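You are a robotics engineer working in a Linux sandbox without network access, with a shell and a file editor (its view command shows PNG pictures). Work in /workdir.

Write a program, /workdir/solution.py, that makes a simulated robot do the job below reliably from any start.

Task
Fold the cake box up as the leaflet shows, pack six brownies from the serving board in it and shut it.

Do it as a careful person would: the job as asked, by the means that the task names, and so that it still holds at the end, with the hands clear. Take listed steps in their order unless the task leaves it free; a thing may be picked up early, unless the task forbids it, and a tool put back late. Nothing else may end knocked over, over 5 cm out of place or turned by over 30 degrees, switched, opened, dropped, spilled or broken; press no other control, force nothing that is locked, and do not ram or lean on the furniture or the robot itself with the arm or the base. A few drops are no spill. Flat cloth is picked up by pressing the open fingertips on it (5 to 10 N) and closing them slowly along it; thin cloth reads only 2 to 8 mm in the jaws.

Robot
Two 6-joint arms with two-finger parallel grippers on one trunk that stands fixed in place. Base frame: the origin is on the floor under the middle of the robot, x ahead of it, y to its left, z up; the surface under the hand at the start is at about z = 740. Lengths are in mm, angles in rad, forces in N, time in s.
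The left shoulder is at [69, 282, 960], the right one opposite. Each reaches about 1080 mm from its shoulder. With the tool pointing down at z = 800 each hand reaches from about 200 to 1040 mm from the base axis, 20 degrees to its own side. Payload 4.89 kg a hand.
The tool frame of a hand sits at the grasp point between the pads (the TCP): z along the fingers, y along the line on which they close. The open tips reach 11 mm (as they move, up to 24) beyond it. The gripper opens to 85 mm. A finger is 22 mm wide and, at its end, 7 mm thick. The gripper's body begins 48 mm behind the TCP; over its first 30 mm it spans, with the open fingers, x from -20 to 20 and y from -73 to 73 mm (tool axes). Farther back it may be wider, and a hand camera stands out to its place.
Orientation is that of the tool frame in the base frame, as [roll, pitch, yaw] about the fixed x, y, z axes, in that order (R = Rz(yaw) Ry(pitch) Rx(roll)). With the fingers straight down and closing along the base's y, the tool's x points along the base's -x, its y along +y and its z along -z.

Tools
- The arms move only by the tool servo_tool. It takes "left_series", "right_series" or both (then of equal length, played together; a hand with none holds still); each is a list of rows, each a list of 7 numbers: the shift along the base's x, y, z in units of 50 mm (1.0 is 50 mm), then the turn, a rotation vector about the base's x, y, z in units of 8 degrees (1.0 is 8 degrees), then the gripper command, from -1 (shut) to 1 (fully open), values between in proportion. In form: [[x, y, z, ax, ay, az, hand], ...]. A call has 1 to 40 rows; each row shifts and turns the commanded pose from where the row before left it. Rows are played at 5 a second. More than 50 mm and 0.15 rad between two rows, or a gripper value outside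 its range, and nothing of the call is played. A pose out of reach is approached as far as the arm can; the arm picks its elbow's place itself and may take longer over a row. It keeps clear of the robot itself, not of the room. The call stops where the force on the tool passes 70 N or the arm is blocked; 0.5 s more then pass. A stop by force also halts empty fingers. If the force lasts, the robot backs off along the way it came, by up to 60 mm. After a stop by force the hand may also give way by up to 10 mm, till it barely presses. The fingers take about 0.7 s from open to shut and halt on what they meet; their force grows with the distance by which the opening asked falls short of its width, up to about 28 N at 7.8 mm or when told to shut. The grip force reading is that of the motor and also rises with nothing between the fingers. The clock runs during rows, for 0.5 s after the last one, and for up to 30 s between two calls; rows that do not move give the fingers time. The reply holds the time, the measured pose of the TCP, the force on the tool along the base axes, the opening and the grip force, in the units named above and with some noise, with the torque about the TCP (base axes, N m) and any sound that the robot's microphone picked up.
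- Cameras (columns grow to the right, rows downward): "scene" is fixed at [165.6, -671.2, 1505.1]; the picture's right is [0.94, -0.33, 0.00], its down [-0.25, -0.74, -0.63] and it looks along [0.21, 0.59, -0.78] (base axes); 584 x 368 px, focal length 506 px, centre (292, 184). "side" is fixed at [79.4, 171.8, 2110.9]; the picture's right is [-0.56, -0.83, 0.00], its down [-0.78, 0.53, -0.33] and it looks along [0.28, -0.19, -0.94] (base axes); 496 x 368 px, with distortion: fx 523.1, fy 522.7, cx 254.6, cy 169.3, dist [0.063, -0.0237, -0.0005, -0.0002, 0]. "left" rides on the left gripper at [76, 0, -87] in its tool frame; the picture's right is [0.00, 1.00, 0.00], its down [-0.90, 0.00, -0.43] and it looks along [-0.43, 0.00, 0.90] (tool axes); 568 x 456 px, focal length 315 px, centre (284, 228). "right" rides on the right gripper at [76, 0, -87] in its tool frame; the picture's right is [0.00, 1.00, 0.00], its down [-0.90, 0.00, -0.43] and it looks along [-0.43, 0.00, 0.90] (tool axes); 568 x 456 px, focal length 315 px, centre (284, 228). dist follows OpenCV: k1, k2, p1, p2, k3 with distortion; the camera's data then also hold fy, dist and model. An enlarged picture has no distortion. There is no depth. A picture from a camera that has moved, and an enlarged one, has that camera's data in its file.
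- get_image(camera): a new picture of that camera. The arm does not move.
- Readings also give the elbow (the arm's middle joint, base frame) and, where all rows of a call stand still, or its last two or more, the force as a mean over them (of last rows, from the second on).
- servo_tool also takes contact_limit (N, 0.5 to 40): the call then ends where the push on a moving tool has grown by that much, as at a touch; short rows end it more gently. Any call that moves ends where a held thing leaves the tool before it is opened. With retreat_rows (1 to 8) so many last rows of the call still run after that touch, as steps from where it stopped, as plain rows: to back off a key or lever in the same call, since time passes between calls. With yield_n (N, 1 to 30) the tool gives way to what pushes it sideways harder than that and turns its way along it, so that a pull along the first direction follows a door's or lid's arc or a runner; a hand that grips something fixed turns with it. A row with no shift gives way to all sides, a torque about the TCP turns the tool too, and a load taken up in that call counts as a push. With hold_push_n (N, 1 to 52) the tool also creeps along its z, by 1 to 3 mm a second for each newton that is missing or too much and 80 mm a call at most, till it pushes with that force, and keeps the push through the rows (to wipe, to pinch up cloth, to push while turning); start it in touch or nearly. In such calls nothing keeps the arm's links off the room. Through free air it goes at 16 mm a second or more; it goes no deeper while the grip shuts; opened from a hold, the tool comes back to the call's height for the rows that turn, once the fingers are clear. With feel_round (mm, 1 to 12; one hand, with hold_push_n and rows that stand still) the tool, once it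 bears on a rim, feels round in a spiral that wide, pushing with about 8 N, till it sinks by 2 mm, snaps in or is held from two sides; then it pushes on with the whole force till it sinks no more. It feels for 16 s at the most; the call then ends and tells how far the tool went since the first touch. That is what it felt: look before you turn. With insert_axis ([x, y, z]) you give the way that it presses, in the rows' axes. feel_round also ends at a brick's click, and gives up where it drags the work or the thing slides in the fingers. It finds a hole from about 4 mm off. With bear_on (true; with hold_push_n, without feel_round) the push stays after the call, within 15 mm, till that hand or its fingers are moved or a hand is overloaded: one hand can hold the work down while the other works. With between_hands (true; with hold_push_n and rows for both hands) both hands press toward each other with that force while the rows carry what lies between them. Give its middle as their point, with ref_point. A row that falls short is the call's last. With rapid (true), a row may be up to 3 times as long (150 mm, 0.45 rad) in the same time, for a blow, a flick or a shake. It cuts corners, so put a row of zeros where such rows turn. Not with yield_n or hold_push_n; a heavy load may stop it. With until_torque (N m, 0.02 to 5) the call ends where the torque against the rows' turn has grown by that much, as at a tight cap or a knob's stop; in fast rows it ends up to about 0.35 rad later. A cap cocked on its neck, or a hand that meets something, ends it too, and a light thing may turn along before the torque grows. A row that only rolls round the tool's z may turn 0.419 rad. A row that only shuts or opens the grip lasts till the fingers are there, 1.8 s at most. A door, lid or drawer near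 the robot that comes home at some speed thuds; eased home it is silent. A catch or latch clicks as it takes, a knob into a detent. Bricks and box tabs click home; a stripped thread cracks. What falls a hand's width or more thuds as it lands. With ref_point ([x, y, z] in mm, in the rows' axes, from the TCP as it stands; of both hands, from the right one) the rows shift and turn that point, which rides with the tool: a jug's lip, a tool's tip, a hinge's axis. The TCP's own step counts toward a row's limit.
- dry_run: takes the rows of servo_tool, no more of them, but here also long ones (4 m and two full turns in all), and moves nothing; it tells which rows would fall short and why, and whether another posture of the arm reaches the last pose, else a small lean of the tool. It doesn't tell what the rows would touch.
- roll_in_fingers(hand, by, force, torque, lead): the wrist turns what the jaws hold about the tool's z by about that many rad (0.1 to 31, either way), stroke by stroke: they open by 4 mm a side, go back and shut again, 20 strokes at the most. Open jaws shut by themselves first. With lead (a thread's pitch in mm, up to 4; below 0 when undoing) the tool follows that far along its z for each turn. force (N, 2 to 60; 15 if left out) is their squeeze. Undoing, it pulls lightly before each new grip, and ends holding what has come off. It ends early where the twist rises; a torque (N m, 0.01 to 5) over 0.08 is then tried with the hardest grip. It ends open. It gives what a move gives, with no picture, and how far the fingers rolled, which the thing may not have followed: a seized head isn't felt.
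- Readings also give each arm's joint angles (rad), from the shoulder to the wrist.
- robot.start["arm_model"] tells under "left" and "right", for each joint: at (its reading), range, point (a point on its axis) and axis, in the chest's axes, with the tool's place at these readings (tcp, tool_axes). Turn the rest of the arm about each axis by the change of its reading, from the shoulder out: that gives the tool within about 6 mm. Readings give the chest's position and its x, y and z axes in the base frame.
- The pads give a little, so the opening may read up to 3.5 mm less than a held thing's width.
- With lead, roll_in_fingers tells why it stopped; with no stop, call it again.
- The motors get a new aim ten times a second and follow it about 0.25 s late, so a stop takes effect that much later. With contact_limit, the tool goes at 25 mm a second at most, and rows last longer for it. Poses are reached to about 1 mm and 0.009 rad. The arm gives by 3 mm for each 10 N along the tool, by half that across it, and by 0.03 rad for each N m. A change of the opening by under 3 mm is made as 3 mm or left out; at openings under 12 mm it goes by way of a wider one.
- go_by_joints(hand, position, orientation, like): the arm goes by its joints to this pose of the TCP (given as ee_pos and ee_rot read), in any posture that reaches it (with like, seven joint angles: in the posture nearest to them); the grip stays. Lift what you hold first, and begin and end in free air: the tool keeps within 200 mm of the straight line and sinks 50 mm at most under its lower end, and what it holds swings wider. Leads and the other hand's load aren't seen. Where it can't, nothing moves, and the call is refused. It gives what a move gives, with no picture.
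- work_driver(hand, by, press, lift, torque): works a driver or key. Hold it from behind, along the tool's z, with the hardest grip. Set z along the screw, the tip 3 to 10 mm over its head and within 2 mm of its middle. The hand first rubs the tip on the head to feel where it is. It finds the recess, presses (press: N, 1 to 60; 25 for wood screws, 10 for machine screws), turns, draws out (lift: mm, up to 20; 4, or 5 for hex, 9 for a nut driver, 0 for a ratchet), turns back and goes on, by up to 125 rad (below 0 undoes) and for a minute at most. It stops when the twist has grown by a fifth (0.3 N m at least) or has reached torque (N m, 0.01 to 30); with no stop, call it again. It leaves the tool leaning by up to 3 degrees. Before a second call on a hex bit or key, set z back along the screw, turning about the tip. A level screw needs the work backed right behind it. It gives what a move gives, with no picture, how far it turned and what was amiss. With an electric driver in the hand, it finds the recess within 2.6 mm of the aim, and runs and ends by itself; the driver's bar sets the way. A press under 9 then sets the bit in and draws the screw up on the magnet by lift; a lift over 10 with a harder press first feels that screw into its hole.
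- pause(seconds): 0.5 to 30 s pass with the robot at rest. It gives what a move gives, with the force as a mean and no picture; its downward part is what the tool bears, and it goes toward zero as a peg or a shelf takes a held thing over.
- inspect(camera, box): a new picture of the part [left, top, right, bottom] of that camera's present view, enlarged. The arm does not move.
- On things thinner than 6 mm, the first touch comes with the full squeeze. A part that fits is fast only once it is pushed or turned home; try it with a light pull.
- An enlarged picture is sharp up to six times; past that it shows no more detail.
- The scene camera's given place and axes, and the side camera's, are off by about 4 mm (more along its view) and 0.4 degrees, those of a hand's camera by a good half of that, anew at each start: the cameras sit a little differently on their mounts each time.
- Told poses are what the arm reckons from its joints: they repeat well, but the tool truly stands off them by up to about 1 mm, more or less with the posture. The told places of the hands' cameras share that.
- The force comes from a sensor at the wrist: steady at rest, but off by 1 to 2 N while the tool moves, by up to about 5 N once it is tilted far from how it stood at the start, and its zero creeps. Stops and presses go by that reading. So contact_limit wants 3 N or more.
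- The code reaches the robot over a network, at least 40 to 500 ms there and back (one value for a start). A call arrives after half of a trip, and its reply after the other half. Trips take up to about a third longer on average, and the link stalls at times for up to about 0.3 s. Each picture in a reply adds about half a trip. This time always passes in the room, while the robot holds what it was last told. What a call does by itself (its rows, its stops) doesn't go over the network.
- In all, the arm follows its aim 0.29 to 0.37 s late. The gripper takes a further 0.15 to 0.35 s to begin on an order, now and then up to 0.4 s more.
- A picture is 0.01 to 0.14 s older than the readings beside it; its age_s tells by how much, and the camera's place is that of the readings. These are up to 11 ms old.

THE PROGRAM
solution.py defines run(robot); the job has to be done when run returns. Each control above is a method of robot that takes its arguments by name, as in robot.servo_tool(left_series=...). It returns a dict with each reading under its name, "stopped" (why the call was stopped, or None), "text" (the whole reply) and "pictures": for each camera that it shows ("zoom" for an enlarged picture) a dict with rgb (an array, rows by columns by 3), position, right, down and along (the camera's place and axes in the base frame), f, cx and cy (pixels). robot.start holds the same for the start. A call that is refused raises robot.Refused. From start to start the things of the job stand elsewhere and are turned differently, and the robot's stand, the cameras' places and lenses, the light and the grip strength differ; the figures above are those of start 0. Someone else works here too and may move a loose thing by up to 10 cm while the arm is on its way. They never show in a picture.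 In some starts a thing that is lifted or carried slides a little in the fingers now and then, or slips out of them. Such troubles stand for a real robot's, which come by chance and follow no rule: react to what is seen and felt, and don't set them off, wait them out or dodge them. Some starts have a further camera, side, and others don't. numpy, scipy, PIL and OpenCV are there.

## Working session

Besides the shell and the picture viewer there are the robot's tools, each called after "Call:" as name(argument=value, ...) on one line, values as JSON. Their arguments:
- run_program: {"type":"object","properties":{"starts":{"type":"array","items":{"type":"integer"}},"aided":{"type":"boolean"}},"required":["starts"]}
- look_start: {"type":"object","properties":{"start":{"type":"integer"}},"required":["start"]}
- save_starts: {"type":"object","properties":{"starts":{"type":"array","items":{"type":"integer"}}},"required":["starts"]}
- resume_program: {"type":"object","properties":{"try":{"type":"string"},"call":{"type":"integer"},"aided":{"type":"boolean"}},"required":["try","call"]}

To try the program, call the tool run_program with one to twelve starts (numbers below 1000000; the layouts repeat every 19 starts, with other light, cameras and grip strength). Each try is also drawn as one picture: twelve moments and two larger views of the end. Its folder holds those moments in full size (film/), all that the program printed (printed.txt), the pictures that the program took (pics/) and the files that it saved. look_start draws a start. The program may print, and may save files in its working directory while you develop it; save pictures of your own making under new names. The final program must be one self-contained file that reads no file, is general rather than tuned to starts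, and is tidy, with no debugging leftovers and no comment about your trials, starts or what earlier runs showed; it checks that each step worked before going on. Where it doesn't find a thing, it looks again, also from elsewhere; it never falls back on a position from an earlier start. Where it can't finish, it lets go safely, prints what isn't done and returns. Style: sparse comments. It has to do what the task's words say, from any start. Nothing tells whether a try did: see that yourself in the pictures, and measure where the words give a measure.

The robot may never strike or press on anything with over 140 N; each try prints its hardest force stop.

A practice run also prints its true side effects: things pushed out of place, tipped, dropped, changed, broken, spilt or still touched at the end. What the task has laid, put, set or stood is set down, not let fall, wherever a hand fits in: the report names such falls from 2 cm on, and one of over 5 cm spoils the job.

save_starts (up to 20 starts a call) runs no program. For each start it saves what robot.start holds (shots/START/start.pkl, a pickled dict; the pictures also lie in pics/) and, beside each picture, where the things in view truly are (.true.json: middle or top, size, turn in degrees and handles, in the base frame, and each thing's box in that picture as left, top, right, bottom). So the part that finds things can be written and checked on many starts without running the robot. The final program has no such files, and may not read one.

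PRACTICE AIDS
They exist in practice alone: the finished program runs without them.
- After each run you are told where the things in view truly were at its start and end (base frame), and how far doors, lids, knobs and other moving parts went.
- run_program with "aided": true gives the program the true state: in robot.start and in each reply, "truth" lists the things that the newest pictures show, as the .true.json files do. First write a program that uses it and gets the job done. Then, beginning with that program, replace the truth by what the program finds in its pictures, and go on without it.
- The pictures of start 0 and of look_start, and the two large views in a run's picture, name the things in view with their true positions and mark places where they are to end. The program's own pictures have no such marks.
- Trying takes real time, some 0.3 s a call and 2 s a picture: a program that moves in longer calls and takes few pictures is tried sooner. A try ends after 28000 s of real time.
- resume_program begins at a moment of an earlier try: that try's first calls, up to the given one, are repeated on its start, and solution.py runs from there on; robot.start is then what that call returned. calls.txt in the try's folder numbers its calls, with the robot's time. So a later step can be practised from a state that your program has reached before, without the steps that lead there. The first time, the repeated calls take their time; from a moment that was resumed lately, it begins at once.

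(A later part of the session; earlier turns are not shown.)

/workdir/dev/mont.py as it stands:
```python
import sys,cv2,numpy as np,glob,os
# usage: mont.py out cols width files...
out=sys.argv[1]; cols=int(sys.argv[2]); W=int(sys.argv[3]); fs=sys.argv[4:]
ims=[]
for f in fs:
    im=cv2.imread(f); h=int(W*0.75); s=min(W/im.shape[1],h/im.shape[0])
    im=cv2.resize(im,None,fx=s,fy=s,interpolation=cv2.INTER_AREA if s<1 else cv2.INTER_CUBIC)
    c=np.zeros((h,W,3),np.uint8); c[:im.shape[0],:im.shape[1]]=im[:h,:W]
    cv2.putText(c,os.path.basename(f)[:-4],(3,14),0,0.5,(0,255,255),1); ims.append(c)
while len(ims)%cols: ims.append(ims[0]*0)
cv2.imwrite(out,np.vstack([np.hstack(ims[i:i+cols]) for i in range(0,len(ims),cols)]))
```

View /tmp/m.png

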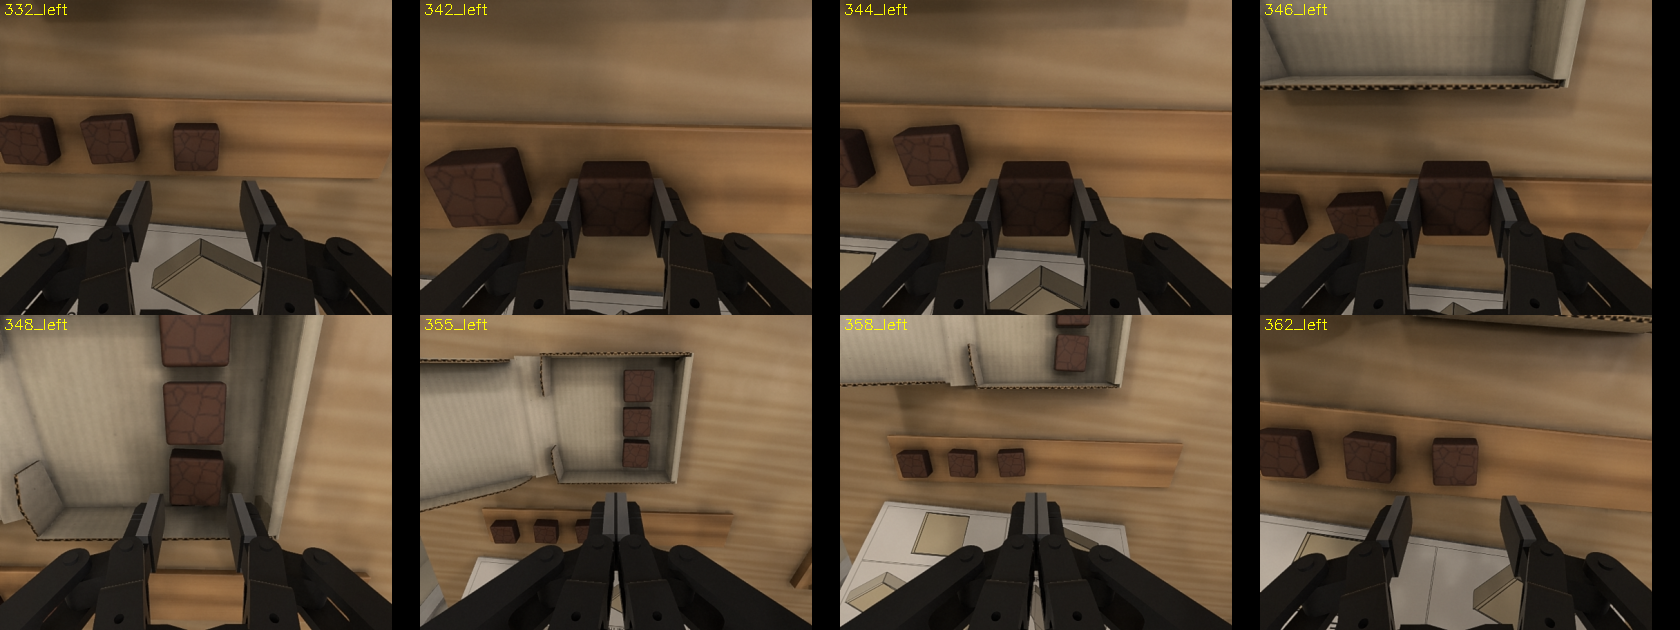

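Call:
run_program(starts=[320,321,322,323,324,325,326,327,328,329])

```text
start 320: the program ran to its end; ended at 934 s after 413 calls; force stops 0; side effects: none; picture: runs/175_start320/film.png
truly, at the start (base frame, mm): cake box middle [670.0, 213.0, 742.0], turned -47.0 degrees; brownie middle [837.0, 91.0, 759.0], turned -138.0 degrees; cake box inside top [671.0, 214.0, 743.0], turned -47.0 degrees; brownie middle [639.0, -117.0, 759.0], turned -132.0 degrees; brownie middle [885.0, 145.0, 759.0], turned -131.0 degrees; brownie middle [687.0, -64.0, 759.0], turned -136.0 degrees; brownie middle [735.0, -10.0, 759.0], turned -129.0 degrees; brownie middle [789.0, 38.0, 759.0], turned -133.0 degrees; cake box left side middle [601.0, 287.0, 742.0], turned to -0.0 degrees (shut 90.0, open 0.0); cake box left back ear middle [678.0, 359.0, 742.0], turned to 0.0 degrees (shut 90.0, open 0.0); leaflet middle [885.0, -139.0, 873.0], turned -143.0 degrees; cake box back wall middle [747.0, 286.0, 742.0], turned to -0.1 degrees (shut 90.0, open 0.0); cake box left front ear middle [523.0, 213.0, 742.0], turned to -0.0 degrees (shut 90.0, open 0.0); cake box left lid wing middle [760.0, 424.0, 741.0], turned to 0.0 degrees (shut 90.0, open 0.0); cake box front wall middle [593.0, 140.0, 742.0], turned to -0.0 degrees (shut 90.0, open 0.0); cake box lid middle [821.0, 356.0, 741.0], turned to 0.1 degrees (shut 90.0, open 0.0)
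truly, at the end (base frame, mm): cake box middle [596.0, 124.0, 741.0], turned -45.0 degrees; brownie middle [543.0, 137.0, 754.0], turned -135.0 degrees; cake box inside top [598.0, 126.0, 743.0], turned -45.0 degrees; brownie middle [574.0, 104.0, 754.0], turned -135.0 degrees; brownie middle [608.0, 71.0, 754.0], turned -135.0 degrees; brownie middle [587.0, 180.0, 754.0], turned -135.0 degrees; brownie middle [615.0, 147.0, 754.0], turned -135.0 degrees; brownie middle [649.0, 111.0, 754.0], turned -136.0 degrees; cake box left back ear middle [614.0, 225.0, 761.0], turned to 89.2 degrees (shut 90.0, open 0.0); cake box left lid wing middle [546.0, 182.0, 765.0], turned to 92.6 degrees (shut 90.0, open 0.0); cake box left side middle [539.0, 182.0, 761.0], turned to 89.2 degrees (shut 90.0, open 0.0)
truly, parts that move: cake box left side turns from 90 (shut) to 0 (open) degrees: -0 at the start, -0 to 148.7 on the way, 89.2 at the end; cake box left back ear turns from 90 (shut) to 0 (open) degrees: 0 at the start, -36.3 to 155.1 on the way, 89.2 at the end; cake box back wall turns from 90 (shut) to 0 (open) degrees: -0.1 at the start, -0.3 to 90.6 on the way, 86.8 at the end; cake box left front ear turns from 90 (shut) to 0 (open) degrees: -0 at the start, -36.3 to 157.6 on the way, 89.5 at the end; cake box left lid wing turns from 90 (shut) to 0 (open) degrees: 0 at the start, 0 to 172 on the way, 92.6 at the end; cake box front wall turns from 90 (shut) to 0 (open) degrees: -0 at the start, -0.1 to 90.7 on the way, 89.2 at the end; cake box lid turns from 90 (shut) to 0 (open) degrees: 0.1 at the start, -0.6 to 93.9 on the way, 93.9 at the end; cake box inner wall turns from 90 (shut) to 0 (open) degrees: 0 at the start, -3.3 to 106.6 on the way, 87.5 at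 the end
The box is folded, packed with six brownies and shut.

start 321: the program ran to its end; ended at 939 s after 408 calls; force stops 0; side effects: none; picture: runs/175_start321/film.png
truly, at the start (base frame, mm): cake box middle [638.0, 193.0, 741.0], turned 146.0 degrees; brownie middle [771.0, 7.0, 759.0], turned -137.0 degrees; cake box inside top [637.0, 192.0, 743.0], turned 146.0 degrees; brownie middle [626.0, -152.0, 759.0], turned -135.0 degrees; brownie middle [818.0, 62.0, 759.0], turned -130.0 degrees; brownie middle [725.0, -48.0, 759.0], turned -132.0 degrees; brownie middle [672.0, -97.0, 759.0], turned -128.0 degrees; brownie middle [579.0, -207.0, 759.0], turned -131.0 degrees; cake box right front ear middle [615.0, 339.0, 741.0], turned to 0.0 degrees (shut 90.0, open 0.0); cake box inner wall middle [723.0, 319.0, 741.0], turned to 0.0 degrees (shut 90.0, open 0.0); cake box wall top middle [711.0, 300.0, 741.0], turned to 0.0 degrees (shut 90.0, open 0.0); cake box front wall middle [698.0, 281.0, 741.0], turned to -0.0 degrees (shut 90.0, open 0.0); cake box right side middle [554.0, 250.0, 741.0], turned to 0.0 degrees (shut 90.0, open 0.0); cake box left front ear middle [782.0, 225.0, 741.0], turned to 0.0 degrees (shut 90.0, open 0.0); cake box left side middle [722.0, 136.0, 741.0], turned to 0.0 degrees (shut 90.0, open 0.0); cake box right back ear middle [495.0, 163.0, 741.0], turned to 0.0 degrees (shut 90.0, open 0.0)
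truly, at the end (base frame, mm): cake box middle [631.0, 144.0, 741.0], turned 140.0 degrees; brownie middle [614.0, 195.0, 754.0], turned -130.0 degrees; cake box inside top [630.0, 143.0, 743.0], turned 140.0 degrees; brownie middle [650.0, 165.0, 754.0], turned -130.0 degrees; brownie middle [685.0, 136.0, 754.0], turned -130.0 degrees; brownie middle [575.0, 148.0, 754.0], turned -130.0 degrees; brownie middle [611.0, 119.0, 754.0], turned -130.0 degrees; brownie middle [645.0, 89.0, 754.0], turned -130.0 degrees; cake box right front ear middle [641.0, 245.0, 761.0], turned to 89.5 degrees (shut 90.0, open 0.0); cake box right side middle [569.0, 196.0, 761.0], turned to 89.2 degrees (shut 90.0, open 0.0); cake box right lid wing middle [570.0, 189.0, 764.0], turned to 92.4 degrees (shut 90.0, open 0.0)
truly, parts that move: cake box right front ear turns from 90 (shut) to 0 (open) degrees: 0 at the start, -39.5 to 154.5 on the way, 89.5 at the end; cake box inner wall turns from 90 (shut) to 0 (open) degrees: 0 at the start, -2.6 to 109.2 on the way, 99.6 at the end; cake box wall top turns from 90 (shut) to 0 (open) degrees: 0 at the start, 0 to 102.6 on the way, 79.2 at the end; cake box front wall turns from 90 (shut) to 0 (open) degrees: -0 at the start, -0.1 to 91 on the way, 89.3 at the end; cake box right side turns from 90 (shut) to 0 (open) degrees: 0 at the start, 0 to 149.4 on the way, 89.2 at the end; cake box left front ear turns from 90 (shut) to 0 (open) degrees: 0 at the start, -46.5 to 156.7 on the way, 89.5 at the end; cake box left side turns from 90 (shut) to 0 (open) degrees: 0 at the start, 0 to 151.4 on the way, 89.2 at the end; cake box right back ear turns from 90 (shut) to 0 (open) degrees: 0 at the start, -39.4 to 157 on the way, 89.6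 at the end
The box is folded, packed with six brownies and shut.

start 322: the program ran to its end; ended at 1067 s after 408 calls; force stops 0; side effects: none; picture: runs/175_start322/film.png
truly, at the start (base frame, mm): cake box middle [719.0, 202.0, 742.0], turned 123.0 degrees; brownie middle [907.0, 145.0, 759.0], turned -133.0 degrees; cake box inside top [717.0, 201.0, 743.0], turned 123.0 degrees; brownie middle [650.0, -108.0, 759.0], turned -134.0 degrees; brownie middle [750.0, -4.0, 759.0], turned -131.0 degrees; brownie middle [857.0, 93.0, 759.0], turned -140.0 degrees; brownie middle [807.0, 41.0, 759.0], turned -135.0 degrees; brownie middle [700.0, -56.0, 759.0], turned -138.0 degrees; cake box right back ear middle [575.0, 229.0, 742.0], turned to 0.0 degrees (shut 90.0, open 0.0); cake box right side middle [664.0, 287.0, 742.0], turned to -0.0 degrees (shut 90.0, open 0.0); cake box right lid wing middle [493.0, 165.0, 742.0], turned to 0.0 degrees (shut 90.0, open 0.0); cake box back wall middle [630.0, 144.0, 742.0], turned to -0.1 degrees (shut 90.0, open 0.0); cake box left lid wing middle [593.0, 11.0, 741.0], turned to 0.0 degrees (shut 90.0, open 0.0); cake box lid middle [545.0, 89.0, 741.0], turned to 0.1 degrees (shut 90.0, open 0.0); cake box lid flap middle [464.0, 37.0, 742.0], turned to 0.0 degrees (shut 90.0, open 0.0); cake box right front ear middle [754.0, 345.0, 742.0], turned to -0.0 degrees (shut 90.0, open 0.0)
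truly, at the end (base frame, mm): cake box middle [656.0, 172.0, 741.0], turned 136.0 degrees; brownie middle [643.0, 225.0, 754.0], turned -134.0 degrees; cake box inside top [655.0, 170.0, 743.0], turned 136.0 degrees; brownie middle [676.0, 193.0, 754.0], turned -134.0 degrees; brownie middle [710.0, 161.0, 754.0], turned -134.0 degrees; brownie middle [601.0, 181.0, 754.0], turned -134.0 degrees; brownie middle [635.0, 149.0, 754.0], turned -134.0 degrees; brownie middle [668.0, 118.0, 754.0], turned -134.0 degrees; cake box right side middle [598.0, 229.0, 761.0], turned to 89.3 degrees (shut 90.0, open 0.0); cake box right lid wing middle [598.0, 221.0, 764.0], turned to 93.3 degrees (shut 90.0, open 0.0); cake box right front ear middle [673.0, 272.0, 761.0], turned to 89.5 degrees (shut 90.0, open 0.0)
truly, parts that move: cake box right back ear turns from 90 (shut) to 0 (open) degrees: 0 at the start, -59 to 155.9 on the way, 89.2 at the end; cake box right side turns from 90 (shut) to 0 (open) degrees: -0 at the start, -0 to 154.9 on the way, 89.3 at the end; cake box right lid wing turns from 90 (shut) to 0 (open) degrees: 0 at the start, 0 to 172 on the way, 93.3 at the end; cake box back wall turns from 90 (shut) to 0 (open) degrees: -0.1 at the start, -0.2 to 90.6 on the way, 86.9 at the end; cake box left lid wing turns from 90 (shut) to 0 (open) degrees: 0 at the start, 0 to 172 on the way, 93.4 at the end; cake box lid turns from 90 (shut) to 0 (open) degrees: 0.1 at the start, -0.6 to 94.6 on the way, 94.6 at the end; cake box lid flap turns from 90 (shut) to 0 (open) degrees: 0 at the start, 0 to 101.4 on the way, 84.8 at the end; cake box right front ear turns from 90 (shut) to 0 (open) degrees: -0 at the start, -59 to 160.8 on the way, 89.5 at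 the end
The box is folded, packed with six brownies and shut.

start 323: the program ran to its end; ended at 1014 s after 418 calls; force stops 0; side effects: none; picture: runs/175_start323/film.png
truly, at the start (base frame, mm): cake box middle [374.0, -56.0, 742.0], turned 175.0 degrees; brownie middle [551.0, 113.0, 759.0], turned -96.0 degrees; cake box inside top [373.0, -57.0, 743.0], turned 175.0 degrees; brownie middle [552.0, 40.0, 759.0], turned -91.0 degrees; brownie middle [551.0, 185.0, 759.0], turned -89.0 degrees; brownie middle [545.0, -175.0, 759.0], turned -90.0 degrees; brownie middle [544.0, -31.0, 759.0], turned -87.0 degrees; brownie middle [544.0, -103.0, 759.0], turned -94.0 degrees; cake box left lid wing middle [446.0, -273.0, 741.0], turned to 0.0 degrees (shut 90.0, open 0.0); cake box left back ear middle [465.0, -170.0, 742.0], turned to 0.0 degrees (shut 90.0, open 0.0); cake box lid middle [355.0, -262.0, 741.0], turned to 0.1 degrees (shut 90.0, open 0.0); cake box lid flap middle [347.0, -358.0, 741.0], turned to -0.0 degrees (shut 90.0, open 0.0); cake box back wall middle [364.0, -162.0, 742.0], turned to -0.1 degrees (shut 90.0, open 0.0); leaflet middle [737.0, -6.0, 873.0], turned -89.0 degrees; fir tree middle [649.0, 438.0, 790.0], turned -90.0 degrees; snowman head middle [553.0, 413.0, 767.0], turned -90.0 degrees
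truly, at the end (base frame, mm): cake box middle [352.0, 63.0, 741.0], turned 180.0 degrees; brownie middle [307.0, 93.0, 754.0], turned -90.0 degrees; cake box inside top [352.0, 61.0, 743.0], turned 180.0 degrees; brownie middle [352.0, 92.0, 754.0], turned -90.0 degrees; brownie middle [399.0, 92.0, 754.0], turned -90.0 degrees; brownie middle [307.0, 33.0, 754.0], turned -90.0 degrees; brownie middle [352.0, 32.0, 754.0], turned -90.0 degrees; brownie middle [399.0, 31.0, 754.0], turned -90.0 degrees; snowman head middle [553.0, 413.0, 767.0], turned -90.0 degrees; cake box wall top middle [353.0, 146.0, 780.0], turned to 92.5 degrees (shut 90.0, open 0.0); cake box left front ear middle [410.0, 146.0, 761.0], turned to 89.5 degrees (shut 90.0, open 0.0); snowman body middle [553.0, 463.0, 766.0], turned -90.0 degrees; wafer roll middle [495.0, 485.0, 762.0], turned 0.0 degrees; cake box front wall middle [353.0, 150.0, 761.0], turned to 89.2 degrees (shut 90.0, open 0.0); cake box inner wall middle [353.0, 142.0, 761.0], turned to 86.5 degrees (shut 90.0, open 0.0); cake box lid flap middle [353.0, 138.0, 761.0], turned to 84.8 degrees (shut 90.0, open 0.0)
truly, parts that move: cake box left lid wing turns from 90 (shut) to 0 (open) degrees: 0 at the start, 0 to 172 on the way, 93.1 at the end; cake box left back ear turns from 90 (shut) to 0 (open) degrees: 0 at the start, -31.8 to 151.5 on the way, 89.2 at the end; cake box lid turns from 90 (shut) to 0 (open) degrees: 0.1 at the start, -0.6 to 94.5 on the way, 94.5 at the end; cake box lid flap turns from 90 (shut) to 0 (open) degrees: -0 at the start, -0 to 101.1 on the way, 84.8 at the end; cake box back wall turns from 90 (shut) to 0 (open) degrees: -0.1 at the start, -0.4 to 90.6 on the way, 86.9 at the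 end; cake box left side turns from 90 (shut) to 0 (open) degrees: -0 at the start, -0 to 147.6 on the way, 89.3 at the end; cake box right lid wing turns from 90 (shut) to 0 (open) degrees: 0 at the start, 0 to 172 on the way, 93.2 at the end; cake box inner wall turns from 90 (shut) to 0 (open) degrees: 0 at the start, -0.4 to 106 on the way, 86.5 at the end
The box is folded, packed with six brownies and shut.

start 324: the program ran to its end; ended at 1023 s after 452 calls; force stops 0; side effects: none; picture: runs/175_start324/film.png
truly, at the start (base frame, mm): cake box middle [567.0, 21.0, 742.0], turned -50.0 degrees; brownie middle [810.0, 8.0, 759.0], turned -135.0 degrees; cake box inside top [569.0, 22.0, 743.0], turned -50.0 degrees; brownie middle [623.0, -212.0, 759.0], turned -129.0 degrees; brownie middle [854.0, 64.0, 759.0], turned -128.0 degrees; brownie middle [713.0, -99.0, 759.0], turned -126.0 degrees; brownie middle [765.0, -49.0, 759.0], turned -130.0 degrees; brownie middle [668.0, -156.0, 759.0], turned -133.0 degrees; leaflet middle [820.0, -332.0, 873.0], turned -131.0 degrees; cake box right front ear middle [549.0, -125.0, 742.0], turned to -0.0 degrees (shut 90.0, open 0.0); cake box right side middle [632.0, -57.0, 742.0], turned to -0.0 degrees (shut 90.0, open 0.0); serving board middle [740.0, -75.0, 744.0], turned -131.0 degrees; cake box inner wall middle [450.0, -76.0, 742.0], turned to 0.0 degrees (shut 90.0, open 0.0); cake box wall top middle [468.0, -61.0, 742.0], turned to 0.0 degrees (shut 90.0, open 0.0); cake box left back ear middle [584.0, 166.0, 742.0], turned to 0.0 degrees (shut 90.0, open 0.0); cake box front wall middle [485.0, -47.0, 742.0], turned to -0.0 degrees (shut 90.0, open 0.0)
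truly, at the end (base frame, mm): cake box middle [593.0, 54.0, 741.0], turned -42.0 degrees; brownie middle [539.0, 65.0, 754.0], turned 138.0 degrees; cake box inside top [594.0, 55.0, 743.0], turned -42.0 degrees; brownie middle [573.0, 33.0, 754.0], turned -132.0 degrees; brownie middle [608.0, 2.0, 754.0], turned -132.0 degrees; brownie middle [580.0, 109.0, 754.0], turned -132.0 degrees; brownie middle [614.0, 78.0, 754.0], turned -132.0 degrees; brownie middle [649.0, 46.0, 754.0], turned -132.0 degrees; cake box left back ear middle [605.0, 156.0, 761.0], turned to 89.2 degrees (shut 90.0, open 0.0); leaflet middle [820.0, -332.0, 873.0], turned -131.0 degrees; cake box left lid wing middle [540.0, 108.0, 764.0], turned to 92.4 degrees (shut 90.0, open 0.0); cake box left side middle [532.0, 109.0, 761.0], turned to 89.2 degrees (shut 90.0, open 0.0)
truly, parts that move: cake box right front ear turns from 90 (shut) to 0 (open) degrees: -0 at the start, -63.1 to 156.9 on the way, 89.5 at the end; cake box right side turns from 90 (shut) to 0 (open) degrees: -0 at the start, -0 to 155.9 on the way, 89.2 at the end; cake box inner wall turns from 90 (shut) to 0 (open) degrees: 0 at the start, -2.4 to 111.3 on the way, 87 at the end; cake box wall top turns from 90 (shut) to 0 (open) degrees: 0 at the start, 0 to 104.3 on the way, 92 at the end; cake box left back ear turns from 90 (shut) to 0 (open) degrees: 0 at the start, -26.6 to 156.6 on the way, 89.2 at the end; cake box front wall turns from 90 (shut) to 0 (open) degrees: -0 at the start, -0 to 90.7 on the way, 89.2 at the end; cake box right back ear turns from 90 (shut) to 0 (open) degrees: 0 at the start, -63 to 155.2 on the way, 89.2 at the end; cake box left side turns from 90 (shut) to 0 (open) degrees: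 -0 at the start, -0 to 145.9 on the way, 89.2 at the end
The box is folded, packed with six brownies and shut.

start 325: the program ran to its end; ended at 1065 s after 449 calls; force stops 0; side effects: none; picture: runs/175_start325/film.png
truly, at the start (base frame, mm): cake box middle [568.0, 36.0, 741.0], turned 102.0 degrees; brownie middle [892.0, 58.0, 759.0], turned -134.0 degrees; cake box inside top [566.0, 36.0, 743.0], turned 102.0 degrees; brownie middle [791.0, -45.0, 759.0], turned -136.0 degrees; brownie middle [842.0, 7.0, 759.0], turned -141.0 degrees; brownie middle [734.0, -89.0, 759.0], turned -132.0 degrees; brownie middle [632.0, -191.0, 759.0], turned -135.0 degrees; brownie middle [683.0, -140.0, 759.0], turned -139.0 degrees; cake box right front ear middle [652.0, 157.0, 741.0], turned to 0.0 degrees (shut 90.0, open 0.0); cake box right side middle [547.0, 136.0, 741.0], turned to 0.0 degrees (shut 90.0, open 0.0); cake box wall top middle [694.0, 63.0, 741.0], turned to -0.0 degrees (shut 90.0, open 0.0); cake box inner wall middle [716.0, 67.0, 741.0], turned to -0.0 degrees (shut 90.0, open 0.0); cake box front wall middle [672.0, 58.0, 741.0], turned to -0.0 degrees (shut 90.0, open 0.0); leaflet middle [938.0, -201.0, 873.0], turned -129.0 degrees; cake box right back ear middle [444.0, 114.0, 741.0], turned to 0.0 degrees (shut 90.0, open 0.0); cake box left side middle [588.0, -63.0, 741.0], turned to 0.0 degrees (shut 90.0, open 0.0)
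truly, at the end (base frame, mm): cake box middle [659.0, 99.0, 741.0], turned 133.0 degrees; brownie middle [649.0, 153.0, 754.0], turned -137.0 degrees; cake box inside top [658.0, 98.0, 743.0], turned 133.0 degrees; brownie middle [680.0, 120.0, 754.0], turned -137.0 degrees; brownie middle [713.0, 86.0, 754.0], turned -137.0 degrees; brownie middle [607.0, 113.0, 754.0], turned 133.0 degrees; brownie middle [637.0, 79.0, 754.0], turned -137.0 degrees; brownie middle [667.0, 45.0, 754.0], turned -137.0 degrees
truly, parts that move: cake box right front ear turns from 90 (shut) to 0 (open) degrees: 0 at the start, -60.9 to 156.3 on the way, 89.5 at the end; cake box right side turns from 90 (shut) to 0 (open) degrees: 0 at the start, 0 to 155.3 on the way, 89.7 at the end; cake box wall top turns from 90 (shut) to 0 (open) degrees: -0 at the start, -0 to 99.3 on the way, 94.6 at the end; cake box inner wall turns from 90 (shut) to 0 (open) degrees: -0 at the start, -2.2 to 109.2 on the way, 84.3 at the end; cake box front wall turns from 90 (shut) to 0 (open) degrees: -0 at the start, -0 to 90.8 on the way, 89.3 at the end; cake box right back ear turns from 90 (shut) to 0 (open) degrees: 0 at the start, -60.9 to 159.2 on the way, 89.2 at the end; cake box left side turns from 90 (shut) to 0 (open) degrees: 0 at the start, 0 to 145.7 on the way, 89.6 at the end; cake box left front ear turns from 90 (shut) to 0 (open) degrees: -0 at the start, -26.2 to 157.3 on the way, 89.5 at the end
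The box is folded, packed with six brownies and shut.

start 326: the program ran to its end; ended at 952 s after 410 calls; force stops 0; side effects: none; picture: runs/175_start326/film.png
truly, at the start (base frame, mm): cake box middle [659.0, 134.0, 741.0], turned 113.0 degrees; brownie middle [728.0, -92.0, 759.0], turned -136.0 degrees; cake box inside top [658.0, 133.0, 743.0], turned 113.0 degrees; brownie middle [671.0, -136.0, 759.0], turned -132.0 degrees; brownie middle [779.0, -40.0, 759.0], turned -141.0 degrees; brownie middle [569.0, -238.0, 759.0], turned -135.0 degrees; brownie middle [620.0, -187.0, 759.0], turned -139.0 degrees; brownie middle [830.0, 11.0, 759.0], turned -134.0 degrees; cake box right side middle [620.0, 227.0, 741.0], turned to 0.0 degrees (shut 90.0, open 0.0); cake box right back ear middle [523.0, 186.0, 741.0], turned to 0.0 degrees (shut 90.0, open 0.0); cake box right front ear middle [719.0, 269.0, 741.0], turned to 0.0 degrees (shut 90.0, open 0.0); cake box back wall middle [562.0, 93.0, 741.0], turned to -0.0 degrees (shut 90.0, open 0.0); cake box front wall middle [757.0, 175.0, 741.0], turned to -0.0 degrees (shut 90.0, open 0.0); cake box right lid wing middle [430.0, 137.0, 741.0], turned to 0.0 degrees (shut 90.0, open 0.0); cake box wall top middle [778.0, 184.0, 741.0], turned to 0.0 degrees (shut 90.0, open 0.0); cake box inner wall middle [799.0, 193.0, 741.0], turned to 0.0 degrees (shut 90.0, open 0.0)
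truly, at the end (base frame, mm): cake box middle [649.0, 105.0, 741.0], turned 134.0 degrees; brownie middle [637.0, 158.0, 754.0], turned -136.0 degrees; cake box inside top [648.0, 104.0, 743.0], turned 134.0 degrees; brownie middle [669.0, 125.0, 754.0], turned -136.0 degrees; brownie middle [702.0, 92.0, 754.0], turned -136.0 degrees; brownie middle [593.0, 116.0, 754.0], turned -136.0 degrees; brownie middle [625.0, 83.0, 754.0], turned -136.0 degrees; brownie middle [658.0, 49.0, 754.0], turned -136.0 degrees; cake box right side middle [592.0, 163.0, 761.0], turned to 89.2 degrees (shut 90.0, open 0.0)
truly, parts that move: cake box right side turns from 90 (shut) to 0 (open) degrees: 0 at the start, 0 to 153.8 on the way, 89.2 at the end; cake box right back ear turns from 90 (shut) to 0 (open) degrees: 0 at the start, -56 to 156 on the way, 89.5 at the end; cake box right front ear turns from 90 (shut) to 0 (open) degrees: 0 at the start, -56 to 154.6 on the way, 89.5 at the end; cake box back wall turns from 90 (shut) to 0 (open) degrees: -0 at the start, -0.1 to 90.6 on the way, 86.9 at the end; cake box front wall turns from 90 (shut) to 0 (open) degrees: -0 at the start, -0.1 to 91.2 on the way, 89.2 at the end; cake box right lid wing turns from 90 (shut) to 0 (open) degrees: 0 at the start, 0 to 172 on the way, 92.4 at the end; cake box wall top turns from 90 (shut) to 0 (open) degrees: 0 at the start, 0 to 102.8 on the way, 84.6 at the end; cake box inner wall turns from 90 (shut) to 0 (open) degrees: 0 at the start, -2.5 to 105.8 on the way, 94.3 at the end
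The box is folded, packed with six brownies and shut.

start 327: the program ran to its end; ended at 989 s after 437 calls; force stops 0; side effects: none; picture: runs/175_start327/film.png
truly, at the start (base frame, mm): cake box middle [506.0, -78.0, 741.0], turned 174.0 degrees; brownie middle [724.0, 91.0, 759.0], turned -87.0 degrees; cake box inside top [506.0, -79.0, 743.0], turned 174.0 degrees; brownie middle [760.0, -195.0, 759.0], turned -81.0 degrees; brownie middle [735.0, 20.0, 759.0], turned -82.0 degrees; brownie middle [713.0, 162.0, 759.0], turned -80.0 degrees; brownie middle [738.0, -52.0, 759.0], turned -78.0 degrees; brownie middle [749.0, -124.0, 759.0], turned -85.0 degrees; cake box left lid wing middle [577.0, -295.0, 741.0], turned to 0.0 degrees (shut 90.0, open 0.0); cake box inner wall middle [521.0, 73.0, 741.0], turned to 0.0 degrees (shut 90.0, open 0.0); cake box wall top middle [519.0, 51.0, 741.0], turned to 0.0 degrees (shut 90.0, open 0.0); cake box lid flap middle [476.0, -380.0, 741.0], turned to 0.0 degrees (shut 90.0, open 0.0); cake box front wall middle [517.0, 28.0, 741.0], turned to -0.0 degrees (shut 90.0, open 0.0); cake box lid middle [486.0, -284.0, 741.0], turned to 0.0 degrees (shut 90.0, open 0.0); cake box left front ear middle [617.0, 19.0, 741.0], turned to 0.0 degrees (shut 90.0, open 0.0); cake box left back ear middle [596.0, -192.0, 741.0], turned to 0.0 degrees (shut 90.0, open 0.0)
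truly, at the end (base frame, mm): cake box middle [543.0, -28.0, 741.0], turned -171.0 degrees; brownie middle [494.0, -7.0, 754.0], turned -81.0 degrees; cake box inside top [544.0, -30.0, 743.0], turned -171.0 degrees; brownie middle [539.0, -1.0, 754.0], turned -81.0 degrees; brownie middle [585.0, 6.0, 754.0], turned -81.0 degrees; brownie middle [503.0, -67.0, 754.0], turned -81.0 degrees; brownie middle [548.0, -59.0, 754.0], turned -171.0 degrees; brownie middle [594.0, -52.0, 754.0], turned -81.0 degrees; wafer roll middle [695.0, 485.0, 762.0], turned 0.0 degrees; cake box right back ear middle [497.0, -120.0, 761.0], turned to 89.3 degrees (shut 90.0, open 0.0); cake box back wall middle [556.0, -115.0, 761.0], turned to 86.9 degrees (shut 90.0, open 0.0); cake box wall top middle [531.0, 54.0, 780.0], turned to 91.4 degrees (shut 90.0, open 0.0); cake box front wall middle [530.0, 57.0, 761.0], turned to 89.2 degrees (shut 90.0, open 0.0); cake box right front ear middle [474.0, 45.0, 761.0], turned to 89.5 degrees (shut 90.0, open 0.0); cake box inner wall middle [531.0, 50.0, 761.0], turned to 87.6 degrees (shut 90.0, open 0.0); cake box lid flap middle [532.0, 46.0, 761.0], turned to 84.7 degrees (shut 90.0, open 0.0)
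truly, parts that move: cake box left lid wing turns from 90 (shut) to 0 (open) degrees: 0 at the start, 0 to 172 on the way, 92.5 at the end; cake box inner wall turns from 90 (shut) to 0 (open) degrees: 0 at the start, 0 to 109.3 on the way, 87.6 at the end; cake box wall top turns from 90 (shut) to 0 (open) degrees: 0 at the start, -1.3 to 106.6 on the way, 91.4 at the end; cake box lid flap turns from 90 (shut) to 0 (open) degrees: 0 at the start, 0 to 105.8 on the way, 84.7 at the end; cake box front wall turns from 90 (shut) to 0 (open) degrees: -0 at the start, -0.1 to 92.9 on the way, 89.2 at the end; cake box lid turns from 90 (shut) to 0 (open) degrees: 0 at the start, -0.6 to 94.6 on the way, 94.6 at the end; cake box left front ear turns from 90 (shut) to 0 (open) degrees: 0 at the start, -37.6 to 154.3 on the way, 89.5 at the end; cake box left back ear turns from 90 (shut) to 0 (open) degrees: 0 at the start, -37.6 to 153.2 on the way, 89.2 at the end
The box is folded, packed with six brownies and shut.

start 328: the program ran to its end; ended at 1110 s after 439 calls; force stops 0; side effects: none; picture: runs/175_start328/film.png
truly, at the start (base frame, mm): cake box middle [694.0, 187.0, 741.0], turned 137.0 degrees; brownie middle [669.0, -123.0, 759.0], turned -137.0 degrees; cake box inside top [693.0, 186.0, 743.0], turned 137.0 degrees; brownie middle [821.0, 31.0, 759.0], turned -139.0 degrees; brownie middle [869.0, 84.0, 759.0], turned -132.0 degrees; brownie middle [620.0, -176.0, 759.0], turned -133.0 degrees; brownie middle [717.0, -69.0, 759.0], turned -130.0 degrees; brownie middle [772.0, -22.0, 759.0], turned -134.0 degrees; cake box right side middle [619.0, 256.0, 741.0], turned to 0.0 degrees (shut 90.0, open 0.0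); cake box right back ear middle [548.0, 178.0, 741.0], turned to 0.0 degrees (shut 90.0, open 0.0); cake box back wall middle [622.0, 109.0, 741.0], turned to -0.0 degrees (shut 90.0, open 0.0); leaflet middle [877.0, -206.0, 873.0], turned -147.0 degrees; cake box right front ear middle [692.0, 335.0, 741.0], turned to 0.0 degrees (shut 90.0, open 0.0); cake box right lid wing middle [484.0, 95.0, 741.0], turned to 0.0 degrees (shut 90.0, open 0.0); cake box front wall middle [766.0, 266.0, 741.0], turned to -0.0 degrees (shut 90.0, open 0.0); cake box lid middle [554.0, 35.0, 741.0], turned to 0.0 degrees (shut 90.0, open 0.0)
truly, at the end (base frame, mm): cake box middle [642.0, 126.0, 741.0], turned 138.0 degrees; brownie middle [627.0, 178.0, 754.0], turned 138.0 degrees; cake box inside top [641.0, 125.0, 743.0], turned 138.0 degrees; brownie middle [662.0, 148.0, 754.0], turned -132.0 degrees; brownie middle [696.0, 117.0, 754.0], turned -132.0 degrees; brownie middle [586.0, 134.0, 754.0], turned -132.0 degrees; brownie middle [621.0, 103.0, 754.0], turned -132.0 degrees; brownie middle [655.0, 72.0, 754.0], turned -132.0 degrees; cake box right front ear middle [655.0, 226.0, 761.0], turned to 89.5 degrees (shut 90.0, open 0.0); cake box right side middle [581.0, 181.0, 761.0], turned to 89.1 degrees (shut 90.0, open 0.0); cake box right lid wing middle [582.0, 174.0, 764.0], turned to 93.2 degrees (shut 90.0, open 0.0)
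truly, parts that move: cake box right side turns from 90 (shut) to 0 (open) degrees: 0 at the start, 0 to 150.5 on the way, 89.1 at the end; cake box right back ear turns from 90 (shut) to 0 (open) degrees: 0 at the start, -43.9 to 154.6 on the way, 89.2 at the end; cake box back wall turns from 90 (shut) to 0 (open) degrees: -0 at the start, -0.1 to 90.6 on the way, 86.8 at the end; cake box right front ear turns from 90 (shut) to 0 (open) degrees: 0 at the start, -44 to 156.5 on the way, 89.5 at the end; cake box right lid wing turns from 90 (shut) to 0 (open) degrees: 0 at the start, 0 to 172 on the way, 93.2 at the end; cake box front wall turns from 90 (shut) to 0 (open) degrees: -0 at the start, -0 to 90.6 on the way, 89.2 at the end; cake box lid turns from 90 (shut) to 0 (open) degrees: 0 at the start, -0.6 to 94 on the way, 94 at the end; cake box left lid wing turns from 90 (shut) to 0 (open) degrees: 0 at the start, 0 to 172 on the way, 93.5 at the end
The box is folded, packed with six brownies and shut.

start 329: the program ran to its end; ended at 1135 s after 427 calls; force stops 0; side effects: none; picture: runs/175_start329/film.png
truly, at the start (base frame, mm): cake box middle [414.0, 48.0, 741.0], turned 153.0 degrees; brownie middle [651.0, 30.0, 759.0], turned -86.0 degrees; cake box inside top [413.0, 46.0, 743.0], turned 153.0 degrees; brownie middle [644.0, 102.0, 759.0], turned -91.0 degrees; brownie middle [649.0, -42.0, 759.0], turned -82.0 degrees; brownie middle [636.0, 173.0, 759.0], turned -84.0 degrees; brownie middle [656.0, -114.0, 759.0], turned -89.0 degrees; brownie middle [664.0, -186.0, 759.0], turned -85.0 degrees; snowman head middle [653.0, 413.0, 767.0], turned -90.0 degrees; snowman body middle [653.0, 463.0, 766.0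], turned -90.0 degrees; wafer roll middle [595.0, 485.0, 762.0], turned 0.0 degrees; fence panel middle [705.0, 438.0, 766.0], turned -90.0 degrees; cake box inner wall middle [482.0, 183.0, 741.0], turned to 0.0 degrees (shut 90.0, open 0.0); fir tree middle [749.0, 438.0, 790.0], turned -90.0 degrees; candy stick middle [653.0, 511.0, 776.0], turned -90.0 degrees; cake box wall top middle [472.0, 163.0, 741.0], turned to 0.0 degrees (shut 90.0, open 0.0)
truly, at the end (base frame, mm): cake box middle [460.0, -10.0, 741.0], turned -175.0 degrees; brownie middle [412.0, 16.0, 754.0], turned -85.0 degrees; cake box inside top [460.0, -12.0, 743.0], turned -175.0 degrees; brownie middle [457.0, 20.0, 754.0], turned -85.0 degrees; brownie middle [503.0, 24.0, 754.0], turned -85.0 degrees; brownie middle [417.0, -44.0, 754.0], turned -85.0 degrees; brownie middle [463.0, -41.0, 754.0], turned -85.0 degrees; brownie middle [509.0, -36.0, 754.0], turned -85.0 degrees; snowman head middle [653.0, 413.0, 767.0], turned -90.0 degrees; wafer roll middle [595.0, 485.0, 762.0], turned 0.0 degrees; snowman body middle [653.0, 463.0, 766.0], turned -90.0 degrees; cake box wall top middle [452.0, 73.0, 780.0], turned to 91.1 degrees (shut 90.0, open 0.0); cake box back wall middle [467.0, -97.0, 761.0], turned to 86.8 degrees (shut 90.0, open 0.0); candy stick middle [653.0, 511.0, 776.0], turned -90.0 degrees; cake box right back ear middle [408.0, -98.0, 761.0], turned to 89.2 degrees (shut 90.0, open 0.0); cake box front wall middle [452.0, 77.0, 761.0], turned to 89.2 degrees (shut 90.0, open 0.0)
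truly, parts that move: cake box inner wall turns from 90 (shut) to 0 (open) degrees: 0 at the start, -2.5 to 111.1 on the way, 87.9 at the end; cake box wall top turns from 90 (shut) to 0 (open) degrees: 0 at the start, 0 to 105.5 on the way, 91.1 at the end; cake box left lid wing turns from 90 (shut) to 0 (open) degrees: 0 at the start, 0 to 172 on the way, 93.9 at the end; cake box left back ear turns from 90 (shut) to 0 (open) degrees: 0 at the start, -35.9 to 156.3 on the way, 89.2 at the end; cake box left side turns from 90 (shut) to 0 (open) degrees: 0 at the start, 0 to 148.5 on the way, 89.2 at the end; cake box lid turns from 90 (shut) to 0 (open) degrees: 0 at the start, -0.4 to 94.1 on the way, 94.1 at the end; cake box front wall turns from 90 (shut) to 0 (open) degrees: -0 at the start, -0 to 91 on the way, 89.2 at the end; cake box right front ear turns from 90 (shut) to 0 (open) degrees: 0 at the start, -33.6 to 155.1 on the way, 89.5 at the end
The box is folded, packed with six brownies and shut.
```

```bash
cd /workdir; ls runs/175_start321 runs/175_start321/film; rm -f /tmp/ends/*; for d in runs/175_start*; do cp $(ls $d/pics/*.png | tail -1) /tmp/ends/$(basename $d).png; done; python dev/mont.py /tmp/ends.png 4 400 /tmp/ends/*.png; sed -n 565,592p solution.py; sed -n 920,1020p solution.py
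```

```text
runs/175_start321:
calls.txt
film
film.png
pics
printed.txt
solution.py

runs/175_start321/film:
00_0s.png
01_33s.png
02_79s.png
03_109s.png
04_157s.png
05_224s.png
06_315s.png
07_438s.png
08_616s.png
09_720s.png
10_846s.png
11_939s.png


class FrontPlane:
    """Poses of the hand by points (u, z), where u is measured out from the front wall's hinge."""

    def __init__(self, box, x=0):
        self.frame = box.shifted(x, FRONT_HINGE)

    def pose(self, u, z, lean=0, opening=0):
        return self.frame.pose([0, -u, z], opening, lean)

    def at_crease(self, wall, lean, off, opening=0):
        """The fingertips `off` short of the crease atop the wall, which stands at the angle `wall`."""
        return self.pose(*polar(WALL, wall) + (0, CARD / 2) + polar(off, 90 + lean), lean, opening)

    def astride(self, inner, outer):
        return self.frame.jaws(*((-u, z) for u, z in (inner, outer)))

    def from_outside(self, outer, opening=84, slant=130):
        return self.astride(outer + polar(opening, slant), outer)

    def from_inside(self, lean, opening):
        """The outer finger leaning over the top of the upright wall."""
        outer = (0, 41) + polar(26, lean - 90)
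        return self.astride(outer - polar(opening, lean), outer)


class LidPlane:
                self.front.let_go()

    def lift_front_edge(self):
        """Stroke the inner wall's edge upward, till it stays high enough for a finger to pass under it."""
        hand = self.front
        camera = self.camera_side(hand, [0, -190, 0], [0, -150, 30])
        at = self.feel_table(hand, BACK * FRONT_HINGE, -BACK, camera, 90)
        hand.move(at(90, 0.3), at(76, 0), *(at(*polar(76 - 0.15 * a, a)) for a in range(5, 41, 5)),
                  at(92, 48), at(90, 1), step=4)
        hand.move(at(83, 1), at(80, 4), at(76, 14), at(70, 24), at(66, 28), step=4, rest=1)
        hand.move(at(90, 26), at(95, 70), step=8)

    def crease_front(self):
        """Bend the crease at the wall's top far over, with the jaws as a splint on the crease next to it."""
        hand = self.front
        for _ in range(3):
            self.lift_front_edge()
            plane = max((FrontPlane(self.box, x) for x in (0, 40, -40)), key=lambda plane: min(
                0.6, hand.ease([plane.from_outside((88, 8)), plane.at_crease(3, 38, 4)])))
            hand.move(plane.from_outside((88, 50)), plane.from_outside((88, 8)), rest=2)
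            under = map(plane.from_outside, ((50, 8), (41, 12), (32, 15)))
            if not hand.move(*under, step=4, contact_limit=16):
                hand.move(plane.from_outside((30, 21), 40), plane.from_outside((30, 25), 20),
                          step=1.5, rest=2)
                hand.move(plane.at_crease(40, -50, -1, 8), plane.at_crease(40, -50, -1), step=1, rest=4)
                if hand.read("gripper_width") > 1.5:
                    break
            hand.move(plane.from_outside((88, 25)), plane.from_outside((88, 50)), step=8)
        else:
            raise Stuck("the front wall did not come up")
        hand.move(*(plane.at_crease(40, lean, -1) for lean in range(-45, 1, 5)),
                  *(plane.at_crease(wall, 0, 0) for wall in (30, 20, 10, 3)), step=3)
        hand.move(*(plane.at_crease(3, lean, lean / 10) for lean in range(2, 39, 4)), rest=2)
        hand.move(*(plane.at_crease(wall, 32 - wall / 4, 5) for wall in range(10, 61, 10)),
                  plane.at_crease(45, 10, 5), step=4)
        hand.move(hand.offset(0, 50), rest=3)
        hand.move(plane.pose(25, 100, 0, 64), step=15)

    def seat_tabs(self, plane):
        """Closing aslant lifts the tabs over the floor; a light grip then draws them into their slots."""
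        hand = self.front
        for opening in (25, 20, 15, 10, 15):
            hand.move(plane.from_inside(19, opening), step=1, rest=3)
            if hand.read("gripper_width") > 33:
                # The inner wall is wedged edgewise between the fingers.
                hand.move(hand.offset(0, 60), rest=3)
                return
        hand.move(hand.offset(hand.aim[1][:, 2] * 7), step=1, rest=3)
        hand.move(plane.pose(-3.5, 19, 0, 30), step=1, rest=3)

    def roll_front(self):
        """One finger raises the front wall, the other rolls the inner wall over till its tabs click in."""
        hand, plane = self.front, FrontPlane(self.box)
        self.crease_front()
        hand.clicks = 0
        for _ in range(3):
            hand.move(plane.from_outside((85, 60), 84, 145), rest=3)
            hand.move(*map(plane.from_outside, ((48, 9), (30, 11), (18, 19), (1, 27))),
                      plane.from_outside((0, 33), 84, 124), step=5, rest=2)
            # The second finger passes over the inner wall's edge and bears on its face.
            hand.move(plane.from_outside((0, 33), 42, 124), step=3, rest=3)
            for *inner, z in ((-22, 55, 31), (-24, 44, 27), (-25, 33, 22), (-25, 22, 19), (-19, 19, 19)):
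                hand.move(plane.astride(inner, (0, z)), step=3, rest=3)
            self.seat_tabs(plane)
            hand.move(plane.pose(-3.5, 70, 0, hand.aim[2]), step=15)
            hand.move(plane.pose(-5, 70), rest=4)
            hand.move(plane.pose(-5, 30), step=3, contact_limit=20)
            hand.move(plane.pose(-5, 90), step=15)
            if hand.clicks >= 2:
                self.rear.let_go()
                return
        raise Stuck("the tabs did not click into their slots")

    def fold_back_wall(self):
        """Hold the back wall down and tip the tray up against it."""
        hand = self.front
        self.hold_and_locate(self.rear, RIM, (0, 110, BACK), 30)

        def place(angle, gap=-4):
            y, z = (BACK_HINGE, 1.5) + polar(174.6 + gap, 180 - angle) + polar(24, 90 - angle)
            return [0, y - FINGER, z]

        camera = self.camera_side(hand, *map(place, (0, 45, 90)))

        def at(*where):
            return self.box.pose(place(*where), camera=camera)

        hand.travel(at(0, 12))
        idle = hand.force()
        hand.move(*map(at, range(0, 91, 5)), step=8)
        bent = np.linalg.norm(hand.force() - idle) > 2
        hand.move(*map(at, range(80, 39, -10)), at(40, 25), step=8)
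        hand.move(self.box.pose([0, -60, 220], camera=camera))
        self.rear.let_go(step=2)
        self.rear.move(self.rear.offset(UP * 10), step=2)
        self.rear.move(self.rear.offset(self.box.axes @ [0, 60, 120]), step=15)
        self.headroom = 170
        if not bent:
            raise Stuck("the back wall was not folded")

    def fold_lid(self):
```

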